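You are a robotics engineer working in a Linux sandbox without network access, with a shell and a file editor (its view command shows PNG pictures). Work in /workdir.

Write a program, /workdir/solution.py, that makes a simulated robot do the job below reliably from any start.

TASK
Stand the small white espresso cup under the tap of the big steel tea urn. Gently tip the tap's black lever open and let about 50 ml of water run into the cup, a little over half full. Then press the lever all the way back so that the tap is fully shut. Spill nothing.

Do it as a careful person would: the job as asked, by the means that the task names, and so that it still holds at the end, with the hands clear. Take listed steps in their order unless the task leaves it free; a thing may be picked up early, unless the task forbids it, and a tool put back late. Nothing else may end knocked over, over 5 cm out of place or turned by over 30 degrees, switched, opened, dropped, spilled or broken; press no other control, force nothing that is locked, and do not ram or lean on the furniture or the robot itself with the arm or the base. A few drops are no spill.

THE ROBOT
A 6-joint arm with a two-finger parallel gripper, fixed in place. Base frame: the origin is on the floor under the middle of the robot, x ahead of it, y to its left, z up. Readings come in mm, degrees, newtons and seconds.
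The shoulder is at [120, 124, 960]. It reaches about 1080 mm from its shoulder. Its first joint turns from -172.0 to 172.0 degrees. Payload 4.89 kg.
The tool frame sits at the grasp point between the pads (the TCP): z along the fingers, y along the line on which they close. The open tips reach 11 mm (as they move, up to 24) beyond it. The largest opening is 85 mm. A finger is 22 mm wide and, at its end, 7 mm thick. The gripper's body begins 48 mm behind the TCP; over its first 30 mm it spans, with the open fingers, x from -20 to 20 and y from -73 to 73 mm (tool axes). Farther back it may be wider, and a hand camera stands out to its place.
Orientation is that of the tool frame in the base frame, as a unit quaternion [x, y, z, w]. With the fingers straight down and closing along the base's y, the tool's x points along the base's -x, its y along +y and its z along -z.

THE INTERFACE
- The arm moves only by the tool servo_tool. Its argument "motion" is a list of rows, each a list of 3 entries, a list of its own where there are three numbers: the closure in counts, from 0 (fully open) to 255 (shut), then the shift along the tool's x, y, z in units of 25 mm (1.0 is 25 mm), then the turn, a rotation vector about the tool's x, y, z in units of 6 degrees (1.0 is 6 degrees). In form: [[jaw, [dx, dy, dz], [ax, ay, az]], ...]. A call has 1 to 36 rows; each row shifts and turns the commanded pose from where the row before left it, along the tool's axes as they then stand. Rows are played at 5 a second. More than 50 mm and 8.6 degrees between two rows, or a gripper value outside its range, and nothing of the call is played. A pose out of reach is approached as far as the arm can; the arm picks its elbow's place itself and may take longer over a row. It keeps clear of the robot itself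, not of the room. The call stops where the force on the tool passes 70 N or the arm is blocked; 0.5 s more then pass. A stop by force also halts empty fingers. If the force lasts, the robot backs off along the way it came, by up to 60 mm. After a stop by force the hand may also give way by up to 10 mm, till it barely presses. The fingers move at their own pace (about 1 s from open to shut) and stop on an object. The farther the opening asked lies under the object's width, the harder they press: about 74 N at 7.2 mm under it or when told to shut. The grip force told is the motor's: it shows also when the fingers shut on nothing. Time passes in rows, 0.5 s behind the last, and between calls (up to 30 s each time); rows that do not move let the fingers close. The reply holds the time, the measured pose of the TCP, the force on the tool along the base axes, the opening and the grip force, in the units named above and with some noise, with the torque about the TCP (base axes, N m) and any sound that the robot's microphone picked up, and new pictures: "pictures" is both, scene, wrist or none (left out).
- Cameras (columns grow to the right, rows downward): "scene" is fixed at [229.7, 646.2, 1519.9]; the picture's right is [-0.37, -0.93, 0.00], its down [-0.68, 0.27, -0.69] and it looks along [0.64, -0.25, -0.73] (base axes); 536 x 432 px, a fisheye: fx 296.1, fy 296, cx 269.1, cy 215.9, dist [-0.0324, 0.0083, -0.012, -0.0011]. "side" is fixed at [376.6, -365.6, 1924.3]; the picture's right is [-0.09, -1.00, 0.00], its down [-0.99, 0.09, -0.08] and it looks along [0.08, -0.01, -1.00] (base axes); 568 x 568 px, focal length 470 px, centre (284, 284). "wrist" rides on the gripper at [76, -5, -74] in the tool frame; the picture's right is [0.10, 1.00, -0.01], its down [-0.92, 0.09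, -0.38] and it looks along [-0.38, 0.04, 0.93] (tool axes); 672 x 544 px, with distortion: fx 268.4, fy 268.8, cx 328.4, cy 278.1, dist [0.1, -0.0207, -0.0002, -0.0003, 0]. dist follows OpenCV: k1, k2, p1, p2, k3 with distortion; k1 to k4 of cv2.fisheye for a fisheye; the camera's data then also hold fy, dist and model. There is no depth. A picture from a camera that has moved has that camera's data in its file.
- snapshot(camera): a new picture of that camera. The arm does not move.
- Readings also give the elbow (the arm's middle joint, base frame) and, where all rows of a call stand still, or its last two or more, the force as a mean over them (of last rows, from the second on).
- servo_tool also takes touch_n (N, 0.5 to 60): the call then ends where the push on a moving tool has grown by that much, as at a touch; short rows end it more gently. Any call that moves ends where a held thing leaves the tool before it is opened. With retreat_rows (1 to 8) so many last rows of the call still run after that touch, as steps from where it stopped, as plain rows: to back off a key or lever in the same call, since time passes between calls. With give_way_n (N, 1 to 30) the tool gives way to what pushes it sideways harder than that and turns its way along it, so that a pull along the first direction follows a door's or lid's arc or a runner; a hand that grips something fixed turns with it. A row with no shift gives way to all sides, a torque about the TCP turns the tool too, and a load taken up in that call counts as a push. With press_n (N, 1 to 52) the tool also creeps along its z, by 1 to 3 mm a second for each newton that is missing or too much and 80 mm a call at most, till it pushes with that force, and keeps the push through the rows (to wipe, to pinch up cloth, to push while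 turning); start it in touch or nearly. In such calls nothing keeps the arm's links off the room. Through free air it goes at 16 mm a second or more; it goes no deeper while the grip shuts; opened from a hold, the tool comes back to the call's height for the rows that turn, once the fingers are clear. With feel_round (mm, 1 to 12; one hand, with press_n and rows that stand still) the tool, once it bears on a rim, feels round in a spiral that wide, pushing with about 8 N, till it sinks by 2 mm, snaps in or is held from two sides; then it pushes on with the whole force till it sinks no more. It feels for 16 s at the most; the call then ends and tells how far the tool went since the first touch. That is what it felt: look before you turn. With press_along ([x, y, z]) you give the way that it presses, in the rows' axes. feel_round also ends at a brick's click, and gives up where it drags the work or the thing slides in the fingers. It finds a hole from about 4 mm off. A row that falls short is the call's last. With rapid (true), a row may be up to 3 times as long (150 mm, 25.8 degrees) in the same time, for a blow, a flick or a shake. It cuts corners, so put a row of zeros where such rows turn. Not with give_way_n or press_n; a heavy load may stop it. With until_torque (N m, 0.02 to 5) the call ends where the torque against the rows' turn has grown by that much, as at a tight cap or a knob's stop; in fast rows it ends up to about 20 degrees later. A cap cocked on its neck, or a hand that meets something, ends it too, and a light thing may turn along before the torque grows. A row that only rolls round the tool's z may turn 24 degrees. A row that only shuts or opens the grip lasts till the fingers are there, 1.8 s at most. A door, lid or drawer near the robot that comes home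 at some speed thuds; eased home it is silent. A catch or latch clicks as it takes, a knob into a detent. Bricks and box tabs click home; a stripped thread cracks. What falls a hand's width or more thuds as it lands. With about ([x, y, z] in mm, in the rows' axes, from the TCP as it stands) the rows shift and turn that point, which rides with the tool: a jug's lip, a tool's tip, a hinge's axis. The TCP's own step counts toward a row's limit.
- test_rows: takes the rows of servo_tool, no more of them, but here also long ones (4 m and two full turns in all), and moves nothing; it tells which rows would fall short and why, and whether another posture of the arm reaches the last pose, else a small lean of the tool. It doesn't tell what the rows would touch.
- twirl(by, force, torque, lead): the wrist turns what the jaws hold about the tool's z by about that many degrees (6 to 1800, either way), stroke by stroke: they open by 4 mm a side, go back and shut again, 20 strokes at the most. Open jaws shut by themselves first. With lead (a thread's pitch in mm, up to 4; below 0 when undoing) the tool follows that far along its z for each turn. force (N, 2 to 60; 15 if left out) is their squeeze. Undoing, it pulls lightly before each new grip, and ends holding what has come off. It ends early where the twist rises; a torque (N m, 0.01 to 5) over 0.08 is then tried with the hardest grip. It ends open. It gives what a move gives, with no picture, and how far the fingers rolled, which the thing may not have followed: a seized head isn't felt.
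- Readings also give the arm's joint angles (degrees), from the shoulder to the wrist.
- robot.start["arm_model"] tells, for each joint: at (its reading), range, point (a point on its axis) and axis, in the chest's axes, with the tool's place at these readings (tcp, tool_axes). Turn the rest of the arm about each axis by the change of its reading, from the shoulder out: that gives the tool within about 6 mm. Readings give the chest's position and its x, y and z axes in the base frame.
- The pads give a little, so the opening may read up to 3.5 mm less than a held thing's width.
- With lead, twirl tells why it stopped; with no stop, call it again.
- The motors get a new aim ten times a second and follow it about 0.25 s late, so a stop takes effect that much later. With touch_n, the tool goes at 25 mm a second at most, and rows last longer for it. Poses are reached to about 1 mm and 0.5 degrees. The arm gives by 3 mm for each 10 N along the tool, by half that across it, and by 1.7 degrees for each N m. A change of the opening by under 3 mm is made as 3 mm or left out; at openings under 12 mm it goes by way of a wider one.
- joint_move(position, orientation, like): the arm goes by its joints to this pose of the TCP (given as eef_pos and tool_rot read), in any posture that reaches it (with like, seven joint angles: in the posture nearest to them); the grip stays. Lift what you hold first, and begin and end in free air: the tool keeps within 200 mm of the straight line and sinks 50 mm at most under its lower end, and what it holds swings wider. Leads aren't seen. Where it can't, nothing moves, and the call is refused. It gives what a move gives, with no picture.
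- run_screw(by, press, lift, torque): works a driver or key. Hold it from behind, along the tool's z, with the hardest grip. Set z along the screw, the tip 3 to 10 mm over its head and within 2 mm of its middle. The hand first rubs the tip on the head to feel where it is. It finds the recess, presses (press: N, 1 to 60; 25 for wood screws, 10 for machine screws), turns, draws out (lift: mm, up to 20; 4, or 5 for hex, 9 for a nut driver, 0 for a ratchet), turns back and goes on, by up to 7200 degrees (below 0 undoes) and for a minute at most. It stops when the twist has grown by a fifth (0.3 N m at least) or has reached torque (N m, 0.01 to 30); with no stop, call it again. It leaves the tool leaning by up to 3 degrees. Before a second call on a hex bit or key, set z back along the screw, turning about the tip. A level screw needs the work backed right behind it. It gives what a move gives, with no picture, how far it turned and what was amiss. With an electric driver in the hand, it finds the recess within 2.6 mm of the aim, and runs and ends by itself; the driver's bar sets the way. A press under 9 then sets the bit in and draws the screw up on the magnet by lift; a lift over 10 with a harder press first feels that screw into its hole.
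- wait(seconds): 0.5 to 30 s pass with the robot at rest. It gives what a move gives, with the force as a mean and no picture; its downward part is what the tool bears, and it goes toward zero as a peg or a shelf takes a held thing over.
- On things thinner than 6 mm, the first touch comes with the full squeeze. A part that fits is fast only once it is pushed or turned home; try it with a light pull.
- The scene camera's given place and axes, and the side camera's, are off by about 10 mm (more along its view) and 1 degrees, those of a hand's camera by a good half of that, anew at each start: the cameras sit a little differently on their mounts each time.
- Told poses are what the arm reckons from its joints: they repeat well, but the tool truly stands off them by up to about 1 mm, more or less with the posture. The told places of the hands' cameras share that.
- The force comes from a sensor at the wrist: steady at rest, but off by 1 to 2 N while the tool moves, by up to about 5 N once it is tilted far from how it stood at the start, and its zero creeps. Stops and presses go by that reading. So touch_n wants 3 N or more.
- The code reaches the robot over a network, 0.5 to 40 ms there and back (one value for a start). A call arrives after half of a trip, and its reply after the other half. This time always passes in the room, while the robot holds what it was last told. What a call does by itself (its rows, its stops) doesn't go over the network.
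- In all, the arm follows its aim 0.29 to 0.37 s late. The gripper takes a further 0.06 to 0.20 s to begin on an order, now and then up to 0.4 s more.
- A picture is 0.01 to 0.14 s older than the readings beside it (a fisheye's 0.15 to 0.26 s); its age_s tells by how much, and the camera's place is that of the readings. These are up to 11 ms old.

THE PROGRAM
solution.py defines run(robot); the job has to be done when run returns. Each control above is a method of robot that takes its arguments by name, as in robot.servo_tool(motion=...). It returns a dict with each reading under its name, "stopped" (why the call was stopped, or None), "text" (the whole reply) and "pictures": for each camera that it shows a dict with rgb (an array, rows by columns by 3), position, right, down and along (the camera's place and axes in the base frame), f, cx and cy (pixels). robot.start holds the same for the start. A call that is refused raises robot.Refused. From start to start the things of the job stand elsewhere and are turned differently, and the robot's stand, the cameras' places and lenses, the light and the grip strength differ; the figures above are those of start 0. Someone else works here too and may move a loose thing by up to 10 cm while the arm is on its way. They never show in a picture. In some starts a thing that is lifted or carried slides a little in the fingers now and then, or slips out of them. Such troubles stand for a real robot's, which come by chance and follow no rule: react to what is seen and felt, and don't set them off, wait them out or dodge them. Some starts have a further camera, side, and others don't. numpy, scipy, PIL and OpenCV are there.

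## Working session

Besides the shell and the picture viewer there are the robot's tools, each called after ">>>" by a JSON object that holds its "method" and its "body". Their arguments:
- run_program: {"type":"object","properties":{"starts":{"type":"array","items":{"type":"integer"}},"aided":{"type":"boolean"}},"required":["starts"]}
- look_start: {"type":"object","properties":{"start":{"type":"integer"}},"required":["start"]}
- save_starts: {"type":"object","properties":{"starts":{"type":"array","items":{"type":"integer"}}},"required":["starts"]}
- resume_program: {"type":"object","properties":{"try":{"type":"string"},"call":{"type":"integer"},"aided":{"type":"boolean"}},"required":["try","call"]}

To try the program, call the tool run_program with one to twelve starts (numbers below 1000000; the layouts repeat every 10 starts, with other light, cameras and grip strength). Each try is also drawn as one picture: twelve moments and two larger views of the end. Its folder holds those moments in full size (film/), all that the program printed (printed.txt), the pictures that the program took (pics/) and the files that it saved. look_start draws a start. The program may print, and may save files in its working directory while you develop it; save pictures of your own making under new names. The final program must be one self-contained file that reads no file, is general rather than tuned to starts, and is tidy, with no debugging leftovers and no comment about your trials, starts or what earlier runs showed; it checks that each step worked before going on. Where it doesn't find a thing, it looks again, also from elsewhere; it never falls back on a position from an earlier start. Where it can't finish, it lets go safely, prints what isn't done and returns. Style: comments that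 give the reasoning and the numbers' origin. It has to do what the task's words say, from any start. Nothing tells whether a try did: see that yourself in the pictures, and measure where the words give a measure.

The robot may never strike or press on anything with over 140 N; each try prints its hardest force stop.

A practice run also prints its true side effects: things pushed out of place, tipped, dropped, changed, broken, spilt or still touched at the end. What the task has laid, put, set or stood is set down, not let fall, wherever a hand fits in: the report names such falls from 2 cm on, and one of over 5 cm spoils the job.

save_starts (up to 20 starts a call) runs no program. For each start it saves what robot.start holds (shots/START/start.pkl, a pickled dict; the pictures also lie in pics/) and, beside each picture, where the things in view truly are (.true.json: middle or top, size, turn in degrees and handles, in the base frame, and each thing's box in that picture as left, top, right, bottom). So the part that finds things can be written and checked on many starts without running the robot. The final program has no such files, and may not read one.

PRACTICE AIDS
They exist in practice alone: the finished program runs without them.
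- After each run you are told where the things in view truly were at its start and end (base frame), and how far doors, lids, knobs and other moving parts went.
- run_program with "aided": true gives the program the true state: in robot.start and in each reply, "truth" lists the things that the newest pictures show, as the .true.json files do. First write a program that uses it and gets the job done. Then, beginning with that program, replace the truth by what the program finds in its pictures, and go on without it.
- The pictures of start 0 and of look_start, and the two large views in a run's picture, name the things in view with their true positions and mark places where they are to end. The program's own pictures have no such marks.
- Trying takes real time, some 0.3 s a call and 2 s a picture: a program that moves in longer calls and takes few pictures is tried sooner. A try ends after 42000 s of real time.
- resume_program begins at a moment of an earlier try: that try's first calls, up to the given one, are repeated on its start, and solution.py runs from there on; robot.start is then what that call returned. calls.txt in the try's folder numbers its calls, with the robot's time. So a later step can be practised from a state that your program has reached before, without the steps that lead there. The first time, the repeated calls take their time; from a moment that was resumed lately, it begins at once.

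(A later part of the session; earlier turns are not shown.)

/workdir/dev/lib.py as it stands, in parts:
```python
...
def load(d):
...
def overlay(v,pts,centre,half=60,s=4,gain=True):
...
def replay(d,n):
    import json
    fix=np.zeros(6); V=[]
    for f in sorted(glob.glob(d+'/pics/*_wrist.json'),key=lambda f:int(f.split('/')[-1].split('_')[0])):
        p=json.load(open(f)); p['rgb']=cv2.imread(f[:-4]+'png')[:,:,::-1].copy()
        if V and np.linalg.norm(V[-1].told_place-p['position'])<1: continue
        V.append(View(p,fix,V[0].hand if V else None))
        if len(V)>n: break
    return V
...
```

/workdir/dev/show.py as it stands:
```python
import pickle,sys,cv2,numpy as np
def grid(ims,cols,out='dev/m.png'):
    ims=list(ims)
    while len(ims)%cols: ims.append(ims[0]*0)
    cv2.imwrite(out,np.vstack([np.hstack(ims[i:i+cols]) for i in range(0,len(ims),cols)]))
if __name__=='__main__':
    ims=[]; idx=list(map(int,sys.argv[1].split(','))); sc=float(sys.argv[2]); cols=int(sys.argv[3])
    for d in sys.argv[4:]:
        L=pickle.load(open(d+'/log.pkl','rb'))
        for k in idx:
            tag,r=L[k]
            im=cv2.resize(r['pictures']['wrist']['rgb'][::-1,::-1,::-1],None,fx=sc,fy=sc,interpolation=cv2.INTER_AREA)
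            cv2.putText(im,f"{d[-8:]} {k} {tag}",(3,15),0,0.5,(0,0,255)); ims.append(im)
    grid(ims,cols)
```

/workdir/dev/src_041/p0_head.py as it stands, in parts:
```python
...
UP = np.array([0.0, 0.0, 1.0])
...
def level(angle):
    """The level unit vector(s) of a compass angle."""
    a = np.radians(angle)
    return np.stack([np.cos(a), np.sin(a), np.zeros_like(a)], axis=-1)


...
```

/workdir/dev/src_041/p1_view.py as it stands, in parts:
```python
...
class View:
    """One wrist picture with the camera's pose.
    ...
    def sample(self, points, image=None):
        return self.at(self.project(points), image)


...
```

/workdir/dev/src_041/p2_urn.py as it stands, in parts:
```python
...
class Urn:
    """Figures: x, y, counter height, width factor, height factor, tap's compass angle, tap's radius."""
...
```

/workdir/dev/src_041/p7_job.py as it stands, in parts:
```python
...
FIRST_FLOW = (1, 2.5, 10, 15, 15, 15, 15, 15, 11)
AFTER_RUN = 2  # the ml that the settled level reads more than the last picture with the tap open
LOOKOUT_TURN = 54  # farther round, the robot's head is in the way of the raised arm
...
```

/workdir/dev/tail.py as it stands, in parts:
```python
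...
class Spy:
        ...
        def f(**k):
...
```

```bash
cd /workdir; timeout 100 python dev/moves.py 'runs/042*'; for d in runs/042*; do echo $d $(grep "== .* water" $d/log.txt | sed -E 's/.*water \[ *([0-9.]+).*/\1/' | tr '\n' ' '); done; grep -c RAISED runs/042*/log.txt | tr '\n' ' '
```

```text
042_start70
   held tilt 0->16 w 58.7 
   released -> 16
   held tilt 16->5 w 59.7 
042_start71
042_start72
   MOVED 93 dir-head -122 dir-handle -83 dyaw -38 tilt 0->80 hand over rim 77->21 
   held tilt 81->23 w 59.7 
   held tilt 23->2 w 59.7 
042_start73
042_start74
   held tilt 0->4 w 60.5 
042_start75
   MOVED 94 dir-head 14 dir-handle -25 dyaw -2 tilt 0->16 hand over rim 74->18 
   held tilt 16->3 w 63.2 
042_start76
042_start77
042_start78
   held tilt 0->4 w 58.9 
042_start79
runs/042_start70 0. 15.8 17.8 18.8 21.2 24.1 26.6 28.9 31.6 34.3 36.8 39.3 42.2 44. 46.2 49.4 50.3 52.1 51.2 51.7
runs/042_start71 0. 16.3 18.4 21.2 24.5 26.8 28.8 32.3 35.2 37.3 39.9 43. 45.7 48.5 50.4 47.1 47.1 47.1
runs/042_start72 0. 14.3 16.5 18.8 21.2 23.3 25.4 26.9 29.1 31.4 32.6 34.6 37. 39. 41.1 43.7 45.9 47.7 49.5 50.4 50.4 50.
runs/042_start73 0. 16.4 19.2 19.2 24. 26.4 29.1 31.6 34. 36.2 39.2 41.4 43.7 46.5 48.8 51.2 47.9 48.4 48.4
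runs/042_start74 0. 17.5 20.3 22.8 25.8 28.4 31.6 34. 37. 39.9 42.6 45.3 48. 47.1 48. 47.6 48.
runs/042_start75 0. 19.6 22.9 26. 29.1 32.4 35.3 38.3 41.4 45. 47.8 50.1 46.8 46.8 47.3
runs/042_start76 0. 15.2 17.6 19.3 21.8 23.9 26.2 28.1 30.8 32.8 34.9 37.4 39.5 42.1 43.9 46.2 48. 49.9 46.6 46.6 46.2
runs/042_start77 0. 14.8 17. 19.4 21.7 23.8 26. 28.9 30.4 33.5 35.5 37.9 40. 42.5 45.1 47.3 49.6 49.6 49.6 49.6
runs/042_start78 0. 13.8 17.3 19. 22.4 24.2 29. 30.9 34.9 37.3 39.4 43.7 45.9 48.1 50.4 50.4 51.4 51.4
runs/042_start79 0. 10.8 14.7 17. 19.1 21.2 22.7 25.3 26.4 28.4 30.3 32.7 34.4 36.5 38.2 40.4 42.1 44.4 46.7 45.8 51.4 52.9 50.5 50.
runs/042_start70/log.txt:0 runs/042_start71/log.txt:0 runs/042_start72/log.txt:0 runs/042_start73/log.txt:0 runs/042_start74/log.txt:0 runs/042_start75/log.txt:0 runs/042_start76/log.txt:0 runs/042_start77/log.txt:0 runs/042_start78/log.txt:0 runs/042_start79/log.txt:0 
```

View /workdir/runs/042_start76/film.png

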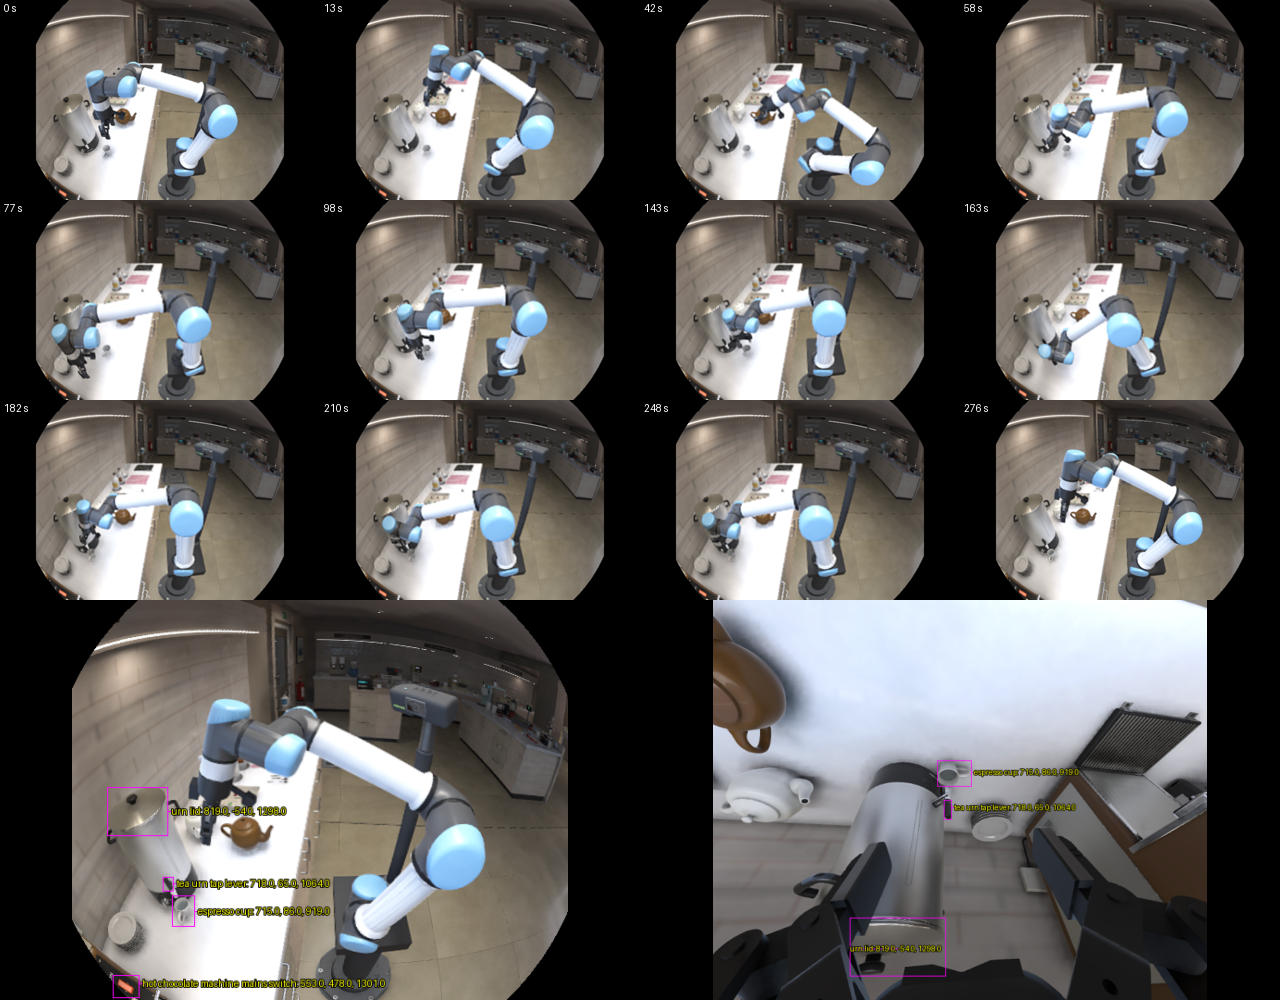

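```bash
cd /workdir && python - <<'E'
from dev.sub import sub
sub('src/p7_job.py',('AFTER_RUN = 2  # the ml that the settled level reads more than the last picture with the tap open','AFTER_RUN = 1  # the ml that the settled level reads more, on average, than the last picture with the tap open'))
E
cat src/p*.py > solution.py; awk 'length>120' solution.py; grep -n -i "open(\|pickle\|trial\|debug\|truth\|start [0-9]\|TODO" solution.py; python -c "import solution" && wc -l solution.py
```

```text
1388 solution.py
```

>>> {"method": "run_program", "body": {"starts": [7310,7311,7312,7313,7314,7315,7316,7317,7318,7319]}}

```text
start 7310: the program ran to its end; ended at 313 s after 140 calls; force stops 0; side effects: none; picture: runs/043_start7310/film.png
truly, at the start (base frame, mm): espresso cup middle [547.0, -543.0, 910.0], turned 75.0 degrees; teapot lid middle [249.0, -589.0, 1010.0], turned -154.0 degrees; teapot middle [252.0, -587.0, 941.0], turned -154.0 degrees; tea urn tap lever middle [490.0, -666.0, 1053.0], turned to 0.0 degrees (shut 0.0, open 60.0)
truly, at the end (base frame, mm): espresso cup middle [495.0, -645.0, 910.0], turned 72.0 degrees; teapot lid middle [249.0, -589.0, 1010.0], turned -154.0 degrees; tea urn tap lever middle [490.0, -666.0, 1053.0], turned to 0.0 degrees (shut 0.0, open 60.0); teapot middle [252.0, -587.0, 941.0], turned -154.0 degrees
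truly, parts that move: tea urn tap lever turns from 0 (shut) to 60 (open) degrees: 0 at the start, 0 to 6.1 on the way, 0 at the end; tea urn heat dial turns from 180 (shut) to 0 (open) degrees: 180 at the start, 180 to 180 on the way, 180 at the end
Done: the cup holds about 52 ml, and the tap is shut.

start 7311: the program ran to its end; ended at 342 s after 141 calls; force stops 0; side effects: none; picture: runs/043_start7311/film.png
truly, at the start (base frame, mm): espresso cup middle [403.0, -411.0, 933.0], turned -138.0 degrees
truly, at the end (base frame, mm): espresso cup middle [351.0, -712.0, 933.0], turned 133.0 degrees; teapot lid middle [141.0, -644.0, 1036.0], turned 160.0 degrees; tea urn tap lever middle [367.0, -728.0, 1081.0], turned to 0.0 degrees (shut 0.0, open 60.0)
truly, parts that move: tea urn tap lever turns from 0 (shut) to 60 (open) degrees: 0 at the start, 0 to 6 on the way, 0 at the end; tea urn heat dial turns from 180 (shut) to 0 (open) degrees: 180 at the start, 180 to 180 on the way, 180 at the end
Done: the cup holds about 47 ml, and the tap is shut.

start 7312: the program ran to its end; ended at 309 s after 143 calls; force stops 0; side effects: none; picture: runs/043_start7312/film.png
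truly, at the start (base frame, mm): espresso cup middle [642.0, -544.0, 901.0], turned -51.0 degrees; teapot lid middle [104.0, -549.0, 1001.0], turned 159.0 degrees; teapot middle [107.0, -550.0, 932.0], turned 159.0 degrees; tea urn tap lever middle [473.0, -683.0, 1044.0], turned to 0.0 degrees (shut 0.0, open 60.0)
truly, at the end (base frame, mm): espresso cup middle [456.0, -683.0, 901.0], turned -167.0 degrees; teapot lid middle [104.0, -549.0, 1001.0], turned 159.0 degrees
truly, parts that move: tea urn tap lever turns from 0 (shut) to 60 (open) degrees: 0 at the start, 0 to 6.7 on the way, 0 at the end; tea urn heat dial turns from 180 (shut) to 0 (open) degrees: 180 at the start, 180 to 180 on the way, 180 at the end; half cup button slides from 0 (shut) to 4 (open) mm: -0 at the start, -0 to -0 on the way, -0 at the end; tea top drawer slides from 0 (shut) to 392 (open) mm: 0 at the start, 0 to 0 on the way, 0 at the end
Done: the cup holds about 51 ml, and the tap is shut.

start 7313: the program ran to its end; ended at 386 s after 157 calls; force stops 0; side effects: none; picture: runs/043_start7313/film.png
truly, at the start (base frame, mm): espresso cup middle [432.0, -300.0, 945.0], turned 39.0 degrees; teapot lid middle [242.0, -588.0, 1049.0], turned 156.0 degrees; teapot middle [245.0, -590.0, 978.0], turned 156.0 degrees; tea bag middle [10.0, -638.0, 925.0]; tea urn tap lever middle [555.0, -605.0, 1094.0], turned to 0.0 degrees (shut 0.0, open 60.0)
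truly, at the end (base frame, mm): espresso cup middle [553.0, -586.0, 945.0], turned 90.0 degrees; teapot lid middle [242.0, -588.0, 1049.0], turned 156.0 degrees; tea urn tap lever middle [555.0, -605.0, 1095.0], turned to 0.0 degrees (shut 0.0, open 60.0); teapot middle [245.0, -590.0, 978.0], turned 156.0 degrees
truly, parts that move: tea urn tap lever turns from 0 (shut) to 60 (open) degrees: 0 at the start, 0 to 6.1 on the way, 0 at the end; tea urn heat dial turns from 180 (shut) to 0 (open) degrees: 180 at the start, 180 to 180 on the way, 180 at the end
Done: the cup holds about 48 ml, and the tap is shut.

start 7314: the program ran to its end; ended at 522 s after 208 calls; force stops 0; side effects: none; picture: runs/043_start7314/film.png
truly, at the start (base frame, mm): espresso cup middle [803.0, -338.0, 926.0], turned 58.0 degrees
truly, at the end (base frame, mm): espresso cup middle [505.0, -613.0, 926.0], turned 120.0 degrees; teapot lid middle [183.0, -589.0, 1028.0], turned 165.0 degrees; tea urn tap lever middle [517.0, -634.0, 1072.0], turned to -0.0 degrees (shut 0.0, open 60.0)
truly, parts that move: tea urn tap lever turns from 0 (shut) to 60 (open) degrees: 0 at the start, 0 to 7.3 on the way, -0 at the end; tea urn heat dial turns from 180 (shut) to 0 (open) degrees: 180 at the start, 180 to 180 on the way, 180 at the end; hot chocolate machine mains switch turns from 0 (shut) to 50 (open) degrees: -0 at the start, -0 to -0 on the way, -0 at the end; tea top drawer slides from 0 (shut) to 400 (open) mm: 0 at the start, 0 to 0 on the way, 0 at the end; half cup button slides from 0 (shut) to 4 (open) mm: -0 at the start, -0 to -0 on the way, -0 at the end; hot chocolate button slides from 0 (shut) to 4 (open) mm: -0 at the start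, -0 to -0 on the way, -0 at the end
Done: the cup holds about 46 ml, and the tap is shut.

start 7315: the program ran to its end; ended at 356 s after 156 calls; force stops 0; side effects: none; picture: runs/043_start7315/film.png
truly, at the start (base frame, mm): espresso cup middle [449.0, -478.0, 946.0], turned -43.0 degrees
truly, at the end (base frame, mm): espresso cup middle [507.0, -756.0, 946.0], turned 176.0 degrees
truly, parts that move: tea urn tap lever turns from 0 (shut) to 60 (open) degrees: 0 at the start, 0 to 8 on the way, 0 at the end; tea urn heat dial turns from 180 (shut) to 0 (open) degrees: 180 at the start, 180 to 180 on the way, 180 at the end; hot chocolate machine mains switch turns from 0 (shut) to 50 (open) degrees: -0 at the start, -0 to -0 on the way, -0 at the end
Done: the cup holds about 49 ml, and the tap is shut.

start 7316: the program ran to its end; ended at 299 s after 134 calls; force stops 0; side effects: none; picture: runs/043_start7316/film.png
truly, at the start (base frame, mm): espresso cup middle [604.0, 32.0, 919.0], turned 73.0 degrees; hot chocolate machine mains switch middle [553.0, 478.0, 1301.0], turned to -0.0 degrees (shut 0.0, open 50.0); half cup button middle [565.0, 525.0, 1242.0], slid to -0.0 (shut 0.0, open 4.0); tea urn tap lever middle [718.0, 64.0, 1064.0], turned to 0.0 degrees (shut 0.0, open 60.0)
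truly, at the end (base frame, mm): espresso cup middle [712.0, 86.0, 919.0], turned 95.0 degrees; tea urn tap lever middle [719.0, 63.0, 1064.0], turned to 0.0 degrees (shut 0.0, open 60.0); urn lid middle [820.0, -55.0, 1298.0], turned -139.0 degrees; hot chocolate machine mains switch middle [553.0, 478.0, 1301.0], turned to -0.0 degrees (shut 0.0, open 50.0)
truly, parts that move: hot chocolate machine mains switch turns from 0 (shut) to 50 (open) degrees: -0 at the start, -0 to -0 on the way, -0 at the end; half cup button slides from 0 (shut) to 4 (open) mm: -0 at the start, -0 to -0 on the way, -0 at the end; tea urn tap lever turns from 0 (shut) to 60 (open) degrees: 0 at the start, 0 to 6 on the way, 0 at the end; hot chocolate button slides from 0 (shut) to 4 (open) mm: -0 at the start, -0 to -0 on the way, -0 at the end; tea urn heat dial turns from 180 (shut) to 0 (open) degrees: 180 at the start, 180 to 180 on the way, 180 at the end; tea top drawer slides from 0 (shut) to 400 (open) mm: 0 at the start, 0 to 0 on the way, 0 at the end
Done: the cup holds about 47 ml, and the tap is shut.

start 7317: the program ran to its end; ended at 390 s after 164 calls; force stops 0; side effects: none; picture: runs/043_start7317/film.png
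truly, at the start (base frame, mm): espresso cup middle [329.0, -484.0, 910.0], turned 69.0 degrees; teapot lid middle [126.0, -545.0, 1009.0], turned -100.0 degrees; teapot middle [126.0, -542.0, 941.0], turned -100.0 degrees; tea urn tap lever middle [472.0, -680.0, 1052.0], turned to 0.0 degrees (shut 0.0, open 60.0); urn lid middle [410.0, -820.0, 1281.0], turned 156.0 degrees
truly, at the end (base frame, mm): espresso cup middle [486.0, -657.0, 910.0], turned 57.0 degrees; teapot lid middle [126.0, -545.0, 1009.0], turned -100.0 degrees; tea urn tap lever middle [472.0, -681.0, 1052.0], turned to 0.0 degrees (shut 0.0, open 60.0)
truly, parts that move: tea urn tap lever turns from 0 (shut) to 60 (open) degrees: 0 at the start, 0 to 7.2 on the way, 0 at the end; tea urn heat dial turns from 180 (shut) to 0 (open) degrees: 180 at the start, 180 to 180 on the way, 180 at the end; hot chocolate machine mains switch turns from 0 (shut) to 50 (open) degrees: -0 at the start, -0 to -0 on the way, -0 at the end
Done: the cup holds about 51 ml, and the tap is shut.

start 7318: the program ran to its end; ended at 529 s after 211 calls; force stops 0; side effects: something was spilt; picture: runs/043_start7318/film.png
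truly, at the start (base frame, mm): espresso cup middle [673.0, -382.0, 911.0], turned 137.0 degrees; teapot lid middle [252.0, -561.0, 1011.0], turned -146.0 degrees
truly, at the end (base frame, mm): espresso cup middle [519.0, -642.0, 911.0], turned 82.0 degrees; teapot lid middle [252.0, -561.0, 1011.0], turned -146.0 degrees; teapot middle [255.0, -559.0, 942.0], turned -146.0 degrees
truly, parts that move: tea urn tap lever turns from 0 (shut) to 60 (open) degrees: 0 at the start, 0 to 5.8 on the way, 0 at the end; tea urn heat dial turns from 180 (shut) to 0 (open) degrees: 180 at the start, 180 to 180 on the way, 180 at the end; tea top drawer slides from 0 (shut) to 392 (open) mm: 0 at the start, 0 to 0 on the way, 0 at the end
Done: the cup holds about 52 ml, and the tap is shut.

start 7319: the program ran to its end; ended at 370 s after 140 calls; force stops 0; side effects: none; picture: runs/043_start7319/film.png
truly, at the start (base frame, mm): espresso cup middle [290.0, -399.0, 924.0], turned 28.0 degrees; teapot lid middle [171.0, -556.0, 1025.0], turned -154.0 degrees; tea urn tap lever middle [369.0, -714.0, 1069.0], turned to 0.0 degrees (shut 0.0, open 60.0); teapot middle [174.0, -554.0, 955.0], turned -154.0 degrees
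truly, at the end (base frame, mm): espresso cup middle [354.0, -698.0, 924.0], turned 150.0 degrees; teapot lid middle [171.0, -556.0, 1025.0], turned -154.0 degrees; teapot middle [174.0, -554.0, 955.0], turned -154.0 degrees; tea urn tap lever middle [369.0, -714.0, 1069.0], turned to 0.0 degrees (shut 0.0, open 60.0)
truly, parts that move: tea urn tap lever turns from 0 (shut) to 60 (open) degrees: 0 at the start, 0 to 5.6 on the way, 0 at the end; tea urn heat dial turns from 180 (shut) to 0 (open) degrees: 180 at the start, 180 to 180 on the way, 180 at the end
Done: the cup holds about 46 ml, and the tap is shut.
```

```bash
cd /workdir && cp solution.py dev/solution_043.py; cut -c1-130 runs/043_start7318/calls.txt | sed -n '165,190p'; ls runs/043_start7318/pics/*wrist.png | wc -l; ls runs/043_start7318/pics | tail -4; cat dev/t29.py; cat dev/mkpour.py
```

```text
165 452.6 s servo_tool
166 455.6 s servo_tool
167 457.1 s wait
168 459.0 s servo_tool
169 460.4 s servo_tool
170 461.9 s wait
171 462.7 s servo_tool
172 465.8 s servo_tool
173 466.6 s servo_tool
174 467.7 s servo_tool
175 468.7 s servo_tool
176 469.8 s servo_tool
177 470.8 s servo_tool
178 471.8 s servo_tool
179 472.8 s servo_tool
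180 473.9 s servo_tool
181 474.9 s servo_tool
182 475.9 s servo_tool
183 477.0 s servo_tool
184 478.0 s servo_tool
185 479.0 s servo_tool
186 480.0 s servo_tool
187 481.0 s servo_tool
188 482.1 s servo_tool
189 483.1 s servo_tool
190 484.1 s servo_tool
72
241_wrist.json
241_wrist.png
243_wrist.json
243_wrist.png
from lib import *
ims=[]
for a in sys.argv[1:]:
    d,k=(a+':-1').split(':')[:2]
    D=pickle.load(open(f'runs/{d}/d.pkl','rb')); u=Urn(D['urn']); rim=D['cup']['rim']
    x,y=np.mgrid[-130:75:1.,-260:260:1.]; P=u.under_tap+x[...,None]*u.out+y[...,None]*level(u.facing+90)
    A,B=[View(D['pour'][i][1]['pictures']['wrist'],D['fix']) for i in (0,int(k))]
    df=[ndimage.gaussian_filter(np.nan_to_num(B.sample(P,getattr(B,n))-A.sample(P,getattr(A,n))),1.2) for n in ('grey','redness')]
    df=[q-ndimage.median_filter(q[::4,::4],25).repeat(4,0).repeat(4,1)[:q.shape[0],:q.shape[1]] for q in df]
    im=np.clip(128+np.stack([df[0]*900-df[1]*1800,df[0]*900,df[0]*900+df[1]*1800],-1),0,255).astype(np.uint8)
    cv2.putText(im,d,(3,15),0,.5,(0,0,255)); ims.append(im)
grid(ims,2)
import sys,pickle,glob
d,prof=sys.argv[1],sys.argv[2]
D=pickle.load(open(f'runs/{d}/d.pkl','rb'))
s=''.join(open(f).read() for f in sorted(glob.glob('src/p*.py')))
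s+=f'''
import pickle
def run(robot):
    j=Job(robot); a=j.arm; a.fix[:]={D['fix'].tolist()}; j.urn=Urn({D['urn'].tolist()})
    j.cup=SimpleNamespace(rim=np.array({D['cup']['rim'].tolist()}),wide={float(D['cup']['wide'])})
    a.width=LEVER_WIDTH*j.urn.wide-4.5; P=[]
    def w(n):
        for _ in range(n):
            x=j.water(); P.append(('pour',a.reply)); print(round(x[0]),a.reply['ft_force'][:2],end='; ')
    t=j.tip_lever; W=LEVER_WIDTH*j.urn.wide
    w(1)
    {prof}
    t(-1.5); w(1)
    pickle.dump(dict(fix=a.fix,urn=j.urn.figures,cup=vars(j.cup),pour=P),open('d.pkl','wb'))
'''
open('solution.py','w').write(s)
```

View /workdir/runs/043_start7318/film.png

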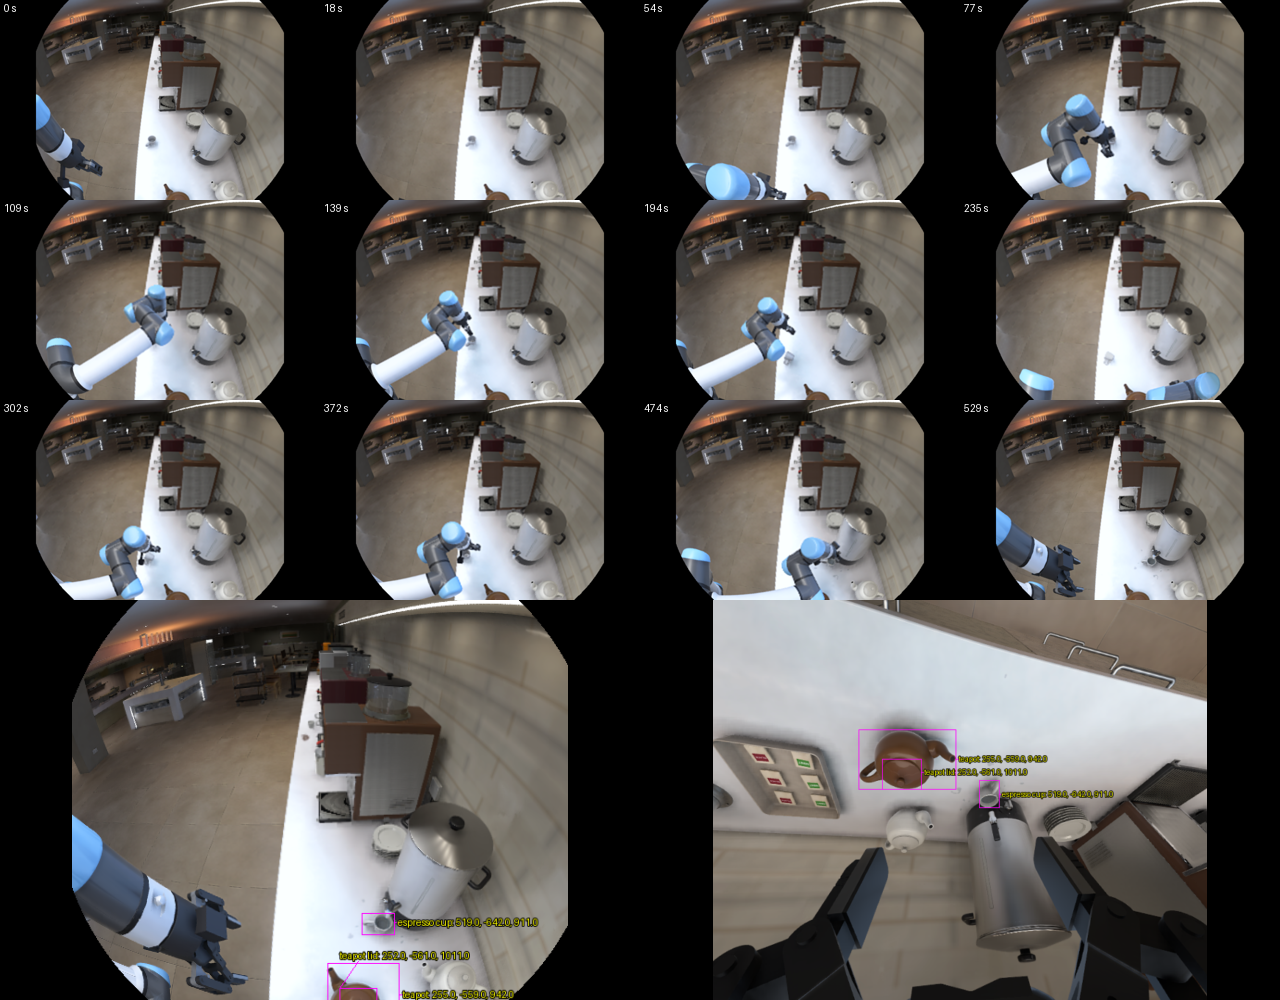

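```bash
cd /workdir && cat > dev/t54.py <<'E'
from lib import *
import json
d=sys.argv[1]
F=sorted(glob.glob(d+'/pics/*_wrist.json'))
P=[json.load(open(f)) for f in F]; pos=np.array([p['position'] for p in P])
still=[i for i in range(5,len(F)-3) if np.abs(pos[i:i+4]-pos[i]).max()<1.5]; k=still[0]
print([f.split('/')[-1][:3] for f in F[k-1:]])
ims=[]
for i in [k-1,k,k+1,k+2,k+4,k+8,k+14,len(F)-4,len(F)-1]:
    im=cv2.imread(F[i][:-4]+'png')[::-1,::-1][200:544,100:560].copy(); cv2.putText(im,str(i-k),(3,15),0,.5,(0,0,255)); ims.append(im)
grid(ims,3)
E
timeout 100 python dev/t54.py runs/043_start7318
```

```text
['205', '207', '208', '209', '210', '211', '212', '213', '214', '216', '217', '218', '219', '220', '221', '222', '223', '224', '225', '226', '227', '229', '230', '241', '243']
```

View /workdir/dev/m.png

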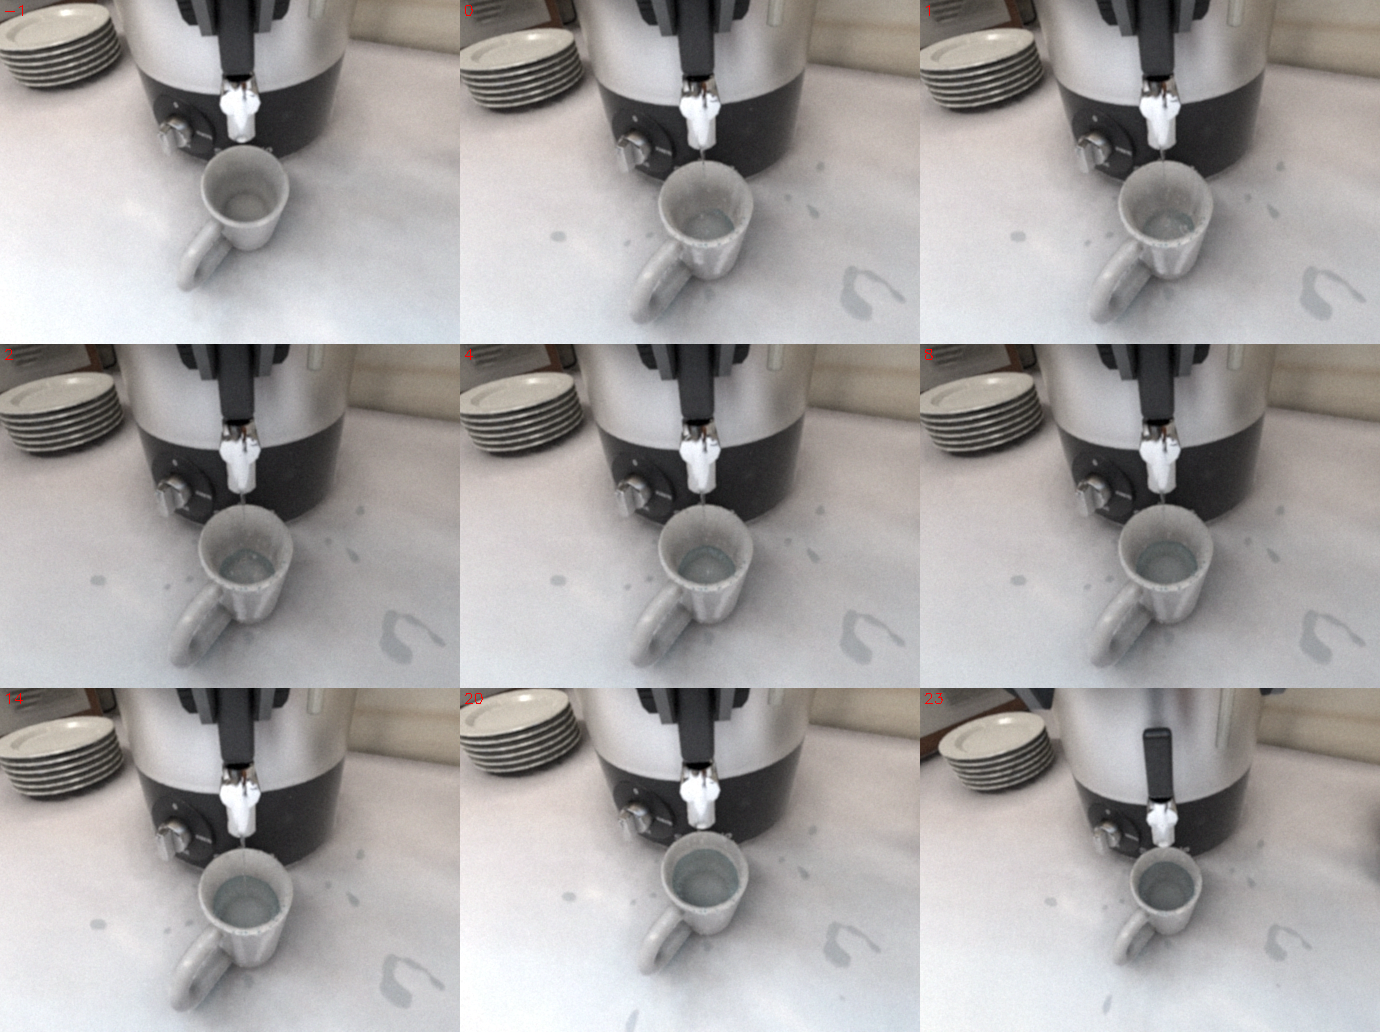

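```bash
cd /workdir && cat > dev/t55.py <<'E'
from lib import *
import os,re
rows=[];ims=[]
for d in sorted(glob.glob('runs/0*_start*')):
    n=int(d[5:8])
    if n<17 or 19<=n<=27 or not os.path.exists(d+'/d.pkl'): continue
    D=pickle.load(open(d+'/d.pkl','rb'))
    if len(D.get('pour',[]))<8: continue
    u=Urn(D['urn']); rim=D['cup']['rim']
    x,y=np.mgrid[-40:110:1.,-220:220:1.]; P=u.under_tap+x[...,None]*u.out+y[...,None]*level(u.facing+90)
    W=[View(p[1]['pictures']['wrist'],D['fix']) for p in D['pour']]
    k=5+np.argmin([np.linalg.norm(v.place-W[0].place) for v in W[5:]]); A,B=W[0],W[k]
    q=ndimage.gaussian_filter(np.nan_to_num(B.sample(P)-A.sample(P)),1.2)
    q=q-ndimage.median_filter(q[::4,::4],15).repeat(4,0).repeat(4,1)[:q.shape[0],:q.shape[1]]
    im=cv2.cvtColor(np.clip(128+q*1200,0,255).astype(np.uint8),cv2.COLOR_GRAY2BGR); im=cv2.resize(im,None,fx=.5,fy=.5,interpolation=cv2.INTER_AREA)
    off=rim-u.under_tap; s=int(d.split('start')[1])
    cv2.putText(im,f'{n}_{s} {off@u.out:.0f},{off@level(u.facing+90):.0f}',(3,12),0,.4,(0,0,255)); rows.append((s%10,n,s,im))
rows.sort(key=lambda r:r[:3]); print(len(rows)); grid([r[3] for r in rows],6)
E
timeout 550 python dev/t55.py
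```

```text
50
```

View /workdir/dev/m.png

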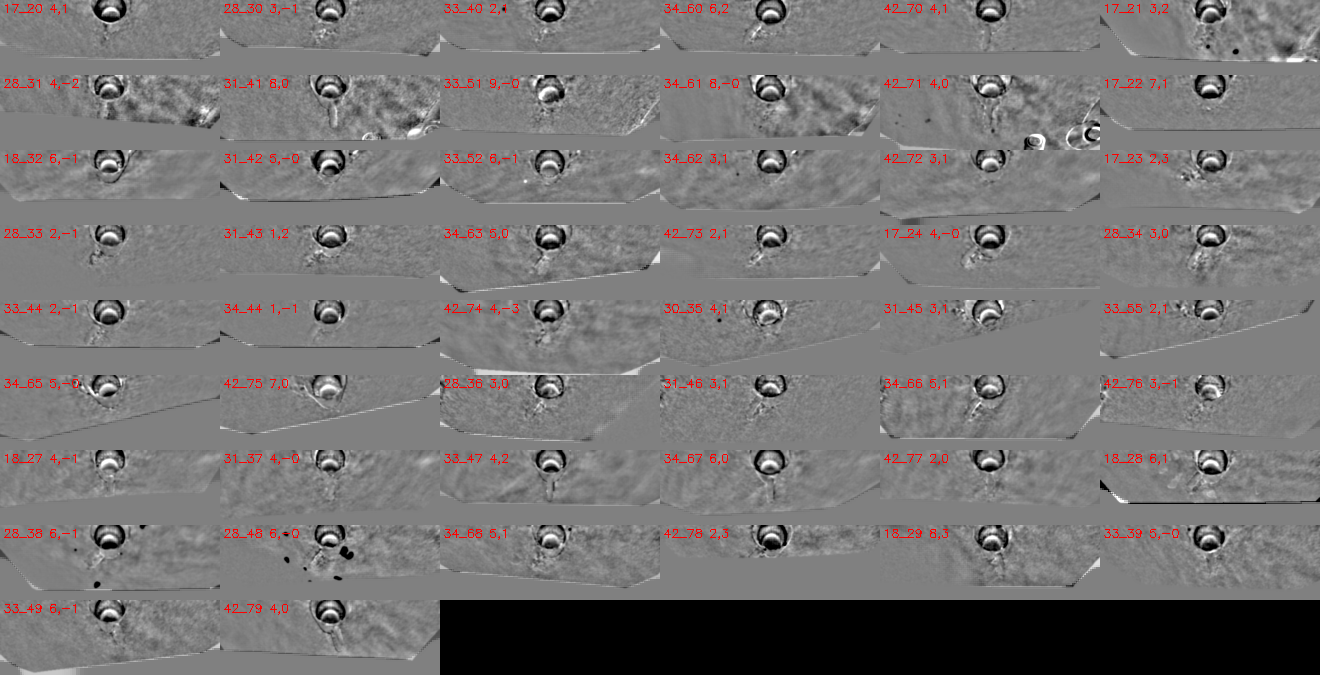

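```bash
cd /workdir; for d in 042_start78 034_start68 028_start48; do grep -m1 -B3 "== .* water" runs/$d/log.txt | cut -c1-150; done; for n in 019 020 021 022 023 024 025 026 027; do for d in runs/${n}*; do echo $d $(grep -A1 "^    w(1)" $d/solution.py | tail -1); done; done; python dev/mkpour.py 042_start78 "t(2,4.5); w(8)"
```

```text
101 261.0 2  [513.8, -659.3, 1079.1] [1.4, 1.1, -0.2] 17.6 55.1 
102 262.5 0  [513.8, -659.3, 1079.1] [1.0, 0.9, -0.3] 17.6 54.6 
103 263.4 1  [513.8, -659.3, 1079.0] [1.1, 0.7, 0.0] 17.6 54.7 [([517.0, -646.0, 911.0], 82.0, 0, [884.0, 939.0]), 0.0]
== 263.4 v26 water [  0.  263.4] 
102 280.4 2  [515.1, -657.0, 1076.7] [0.8, 0.2, -0.2] 17.6 30.0 
103 281.9 0  [515.2, -657.0, 1076.6] [0.8, 0.1, -0.2] 17.6 29.5 
104 282.7 1  [515.2, -657.0, 1076.6] [0.4, -0.1, 0.0] 17.6 29.8 [([517.0, -642.0, 911.0], 81.0, 0, [884.0, 939.0]), 0.0]
== 282.7 v26 water [  0.  282.7] 
91 206.0 4  [514.7, -657.4, 1077.8] [2.6, 0.4, 0.0] 17.6 37.2 
92 207.5 0  [514.7, -657.4, 1077.8] [1.1, -0.6, 0.3] 17.6 38.2 
93 208.3 1  [514.7, -657.4, 1077.8] [2.1, 1.0, 0.1] 17.6 38.3 [([517.0, -641.0, 911.0], 84.0, 0, [884.0, 939.0]), 0.0]
== 208.3 v24 water [  0.  208.3] 
runs/019_start28 t(7); w(5)
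runs/020_start28 t(4.5); w(9); t(7); w(2)
runs/021_start28 t(11); w(4)
runs/022_start28 t(4.5); a.width=30; w(8); a.grip(W-2.5)
runs/023_start28 t(2.5); p=a.pose; f=lambda x: turned(p,j.urn.pivot,tipping(j.urn.facing,x-2.5)); a.move(f(10),f(17),f(17),f(17),f(17),f(12),f(7),turn=8); j.tipped=7; w(3)
runs/024_start28 t(4.5); w(7)
runs/025_start28 t(1,2.5,10,17,20,20,20,13,7); w(2)
runs/026_start28 t(1,2.5,10,17.5,25,28,25,19,13,7); w(2)
runs/027_start28 t(1,2.5,10,15,15,15,15,15,15,11,7); w(2)
```

>>> {"method": "resume_program", "body": {"try": "042_start78", "call": 102, "aided": true}}

```text
start 78: the program ran to its end; ended at 275 s after 13 calls; force stops 0; side effects: spilled 5 ml or g; tea urn tap is still touched; something was spilt; picture: runs/044_start78/film.png
truly, at the start (base frame, mm): espresso cup middle [673.0, -382.0, 911.0], turned 137.0 degrees; teapot lid middle [252.0, -561.0, 1011.0], turned -146.0 degrees; teapot middle [255.0, -559.0, 942.0], turned -146.0 degrees; tea bag middle [4.0, -661.0, 892.0]; tea urn tap lever middle [518.0, -664.0, 1054.0], turned to 0.0 degrees (shut 0.0, open 60.0); teapot lid middle [283.0, -852.0, 1011.0], turned -123.0 degrees; tea bag middle [9.0, -740.0, 892.0]; teapot middle [285.0, -849.0, 942.0], turned -123.0 degrees; tea box middle [-35.0, -742.0, 904.0], turned -177.0 degrees
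truly, at the end (base frame, mm): espresso cup middle [517.0, -646.0, 911.0], turned 82.0 degrees; tea urn tap lever middle [518.0, -664.0, 1054.0], turned to -0.0 degrees (shut 0.0, open 60.0); tea urn heat dial middle [592.0, -671.0, 934.0], turned to 180.0 degrees (shut 180.0, open 0.0); tea urn middle [586.0, -772.0, 1076.0], turned -148.0 degrees; urn lid middle [599.0, -793.0, 1283.0], turned -148.0 degrees; teapot lid middle [252.0, -561.0, 1011.0], turned -146.0 degrees; teapot middle [255.0, -559.0, 942.0], turned -146.0 degrees; teapot lid middle [283.0, -852.0, 1011.0], turned -123.0 degrees; teapot middle [285.0, -849.0, 942.0], turned -123.0 degrees; saucer middle [866.0, -732.0, 948.0], turned 60.0 degrees; saucer middle [866.0, -732.0, 937.0], turned 60.0 degrees; saucer middle [866.0, -732.0, 927.0], turned 60.0 degrees; saucer middle [866.0, -732.0, 916.0], turned 60.0 degrees; saucer middle [866.0, -732.0, 905.0], turned 60.0 degrees; saucer middle [866.0, -732.0, 894.0], turned 60.0 degrees
truly, parts that move: tea urn tap lever turns from 0 (shut) to 60 (open) degrees: 0 at the start, 0 to 4.6 on the way, -0 at the end; tea urn heat dial turns from 180 (shut) to 0 (open) degrees: 180 at the start, 180 to 180 on the way, 180 at the end; tea top drawer slides from 0 (shut) to 392 (open) mm: 0 at the start, 0 to 0 on the way, 0 at the end
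0 [1.0, 0.7]; 0 [1.5, 1.0]; 0 [1.4, 0.6]; 0 [1.4, 0.6]; 0 [2.3, 0.5]; 0 [1.7, 0.9]; 0 [1.4, 0.7]; 0 [1.6, 0.9]; 0 [2.3, 1.0]; 9 [-2.0, 3.7];
```

```bash
cd /workdir && python dev/mkpour.py 034_start68 "t(2,4.5); w(8)"
```

```text
(no output)
```

>>> {"method": "resume_program", "body": {"try": "034_start68", "call": 103, "aided": true}}

```text
start 68: the program ran to its end; ended at 295 s after 13 calls; force stops 0; side effects: spilled 7 ml or g; tea urn tap is still touched; something was spilt; picture: runs/045_start68/film.png
truly, at the start (base frame, mm): espresso cup middle [673.0, -382.0, 911.0], turned 137.0 degrees; teapot lid middle [252.0, -561.0, 1011.0], turned -146.0 degrees; teapot middle [255.0, -559.0, 942.0], turned -146.0 degrees; tea bag middle [4.0, -661.0, 892.0]; tea urn tap lever middle [518.0, -664.0, 1054.0], turned to 0.0 degrees (shut 0.0, open 60.0); tea bag middle [9.0, -740.0, 892.0]; tea bag middle [-84.0, -667.0, 892.0]
truly, at the end (base frame, mm): espresso cup middle [517.0, -642.0, 911.0], turned 81.0 degrees; tea urn tap lever middle [518.0, -664.0, 1054.0], turned to 0.0 degrees (shut 0.0, open 60.0); tea urn heat dial middle [593.0, -671.0, 934.0], turned to 180.0 degrees (shut 180.0, open 0.0); tea urn middle [586.0, -772.0, 1076.0], turned -148.0 degrees; urn lid middle [600.0, -793.0, 1283.0], turned -148.0 degrees; teapot lid middle [252.0, -561.0, 1011.0], turned -146.0 degrees; teapot middle [255.0, -559.0, 942.0], turned -146.0 degrees; teapot lid middle [283.0, -852.0, 1011.0], turned -123.0 degrees; teapot middle [285.0, -849.0, 942.0], turned -123.0 degrees; saucer middle [866.0, -732.0, 948.0], turned 60.0 degrees; saucer middle [866.0, -732.0, 937.0], turned 60.0 degrees; saucer middle [866.0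, -732.0, 927.0], turned 60.0 degrees; saucer middle [866.0, -732.0, 916.0], turned 60.0 degrees; saucer middle [866.0, -732.0, 905.0], turned 60.0 degrees; saucer middle [866.0, -732.0, 894.0], turned 60.0 degrees
truly, parts that move: tea urn tap lever turns from 0 (shut) to 60 (open) degrees: 0 at the start, 0 to 4 on the way, 0 at the end; tea urn heat dial turns from 180 (shut) to 0 (open) degrees: 180 at the start, 180 to 180 on the way, 180 at the end; hot chocolate machine mains switch turns from 0 (shut) to 50 (open) degrees: -0 at the start, -0 to -0 on the way, -0 at the end; tea top drawer slides from 0 (shut) to 392 (open) mm: 0 at the start, 0 to 0 on the way, 0 at the end; half cup button slides from 0 (shut) to 4 (open) mm: -0 at the start, -0 to -0 on the way, -0 at the end
0 [0.5, -0.2]; 0 [-0.3, 0.3]; 0 [-0.2, 0.3]; 0 [-0.3, 0.2]; 0 [-0.5, 0.2]; 0 [-0.3, 0.0]; 0 [-0.1, -0.1]; 0 [-0.3, 0.1]; 0 [0.0, 0.4]; 0 [-1.6, 1.6];
```

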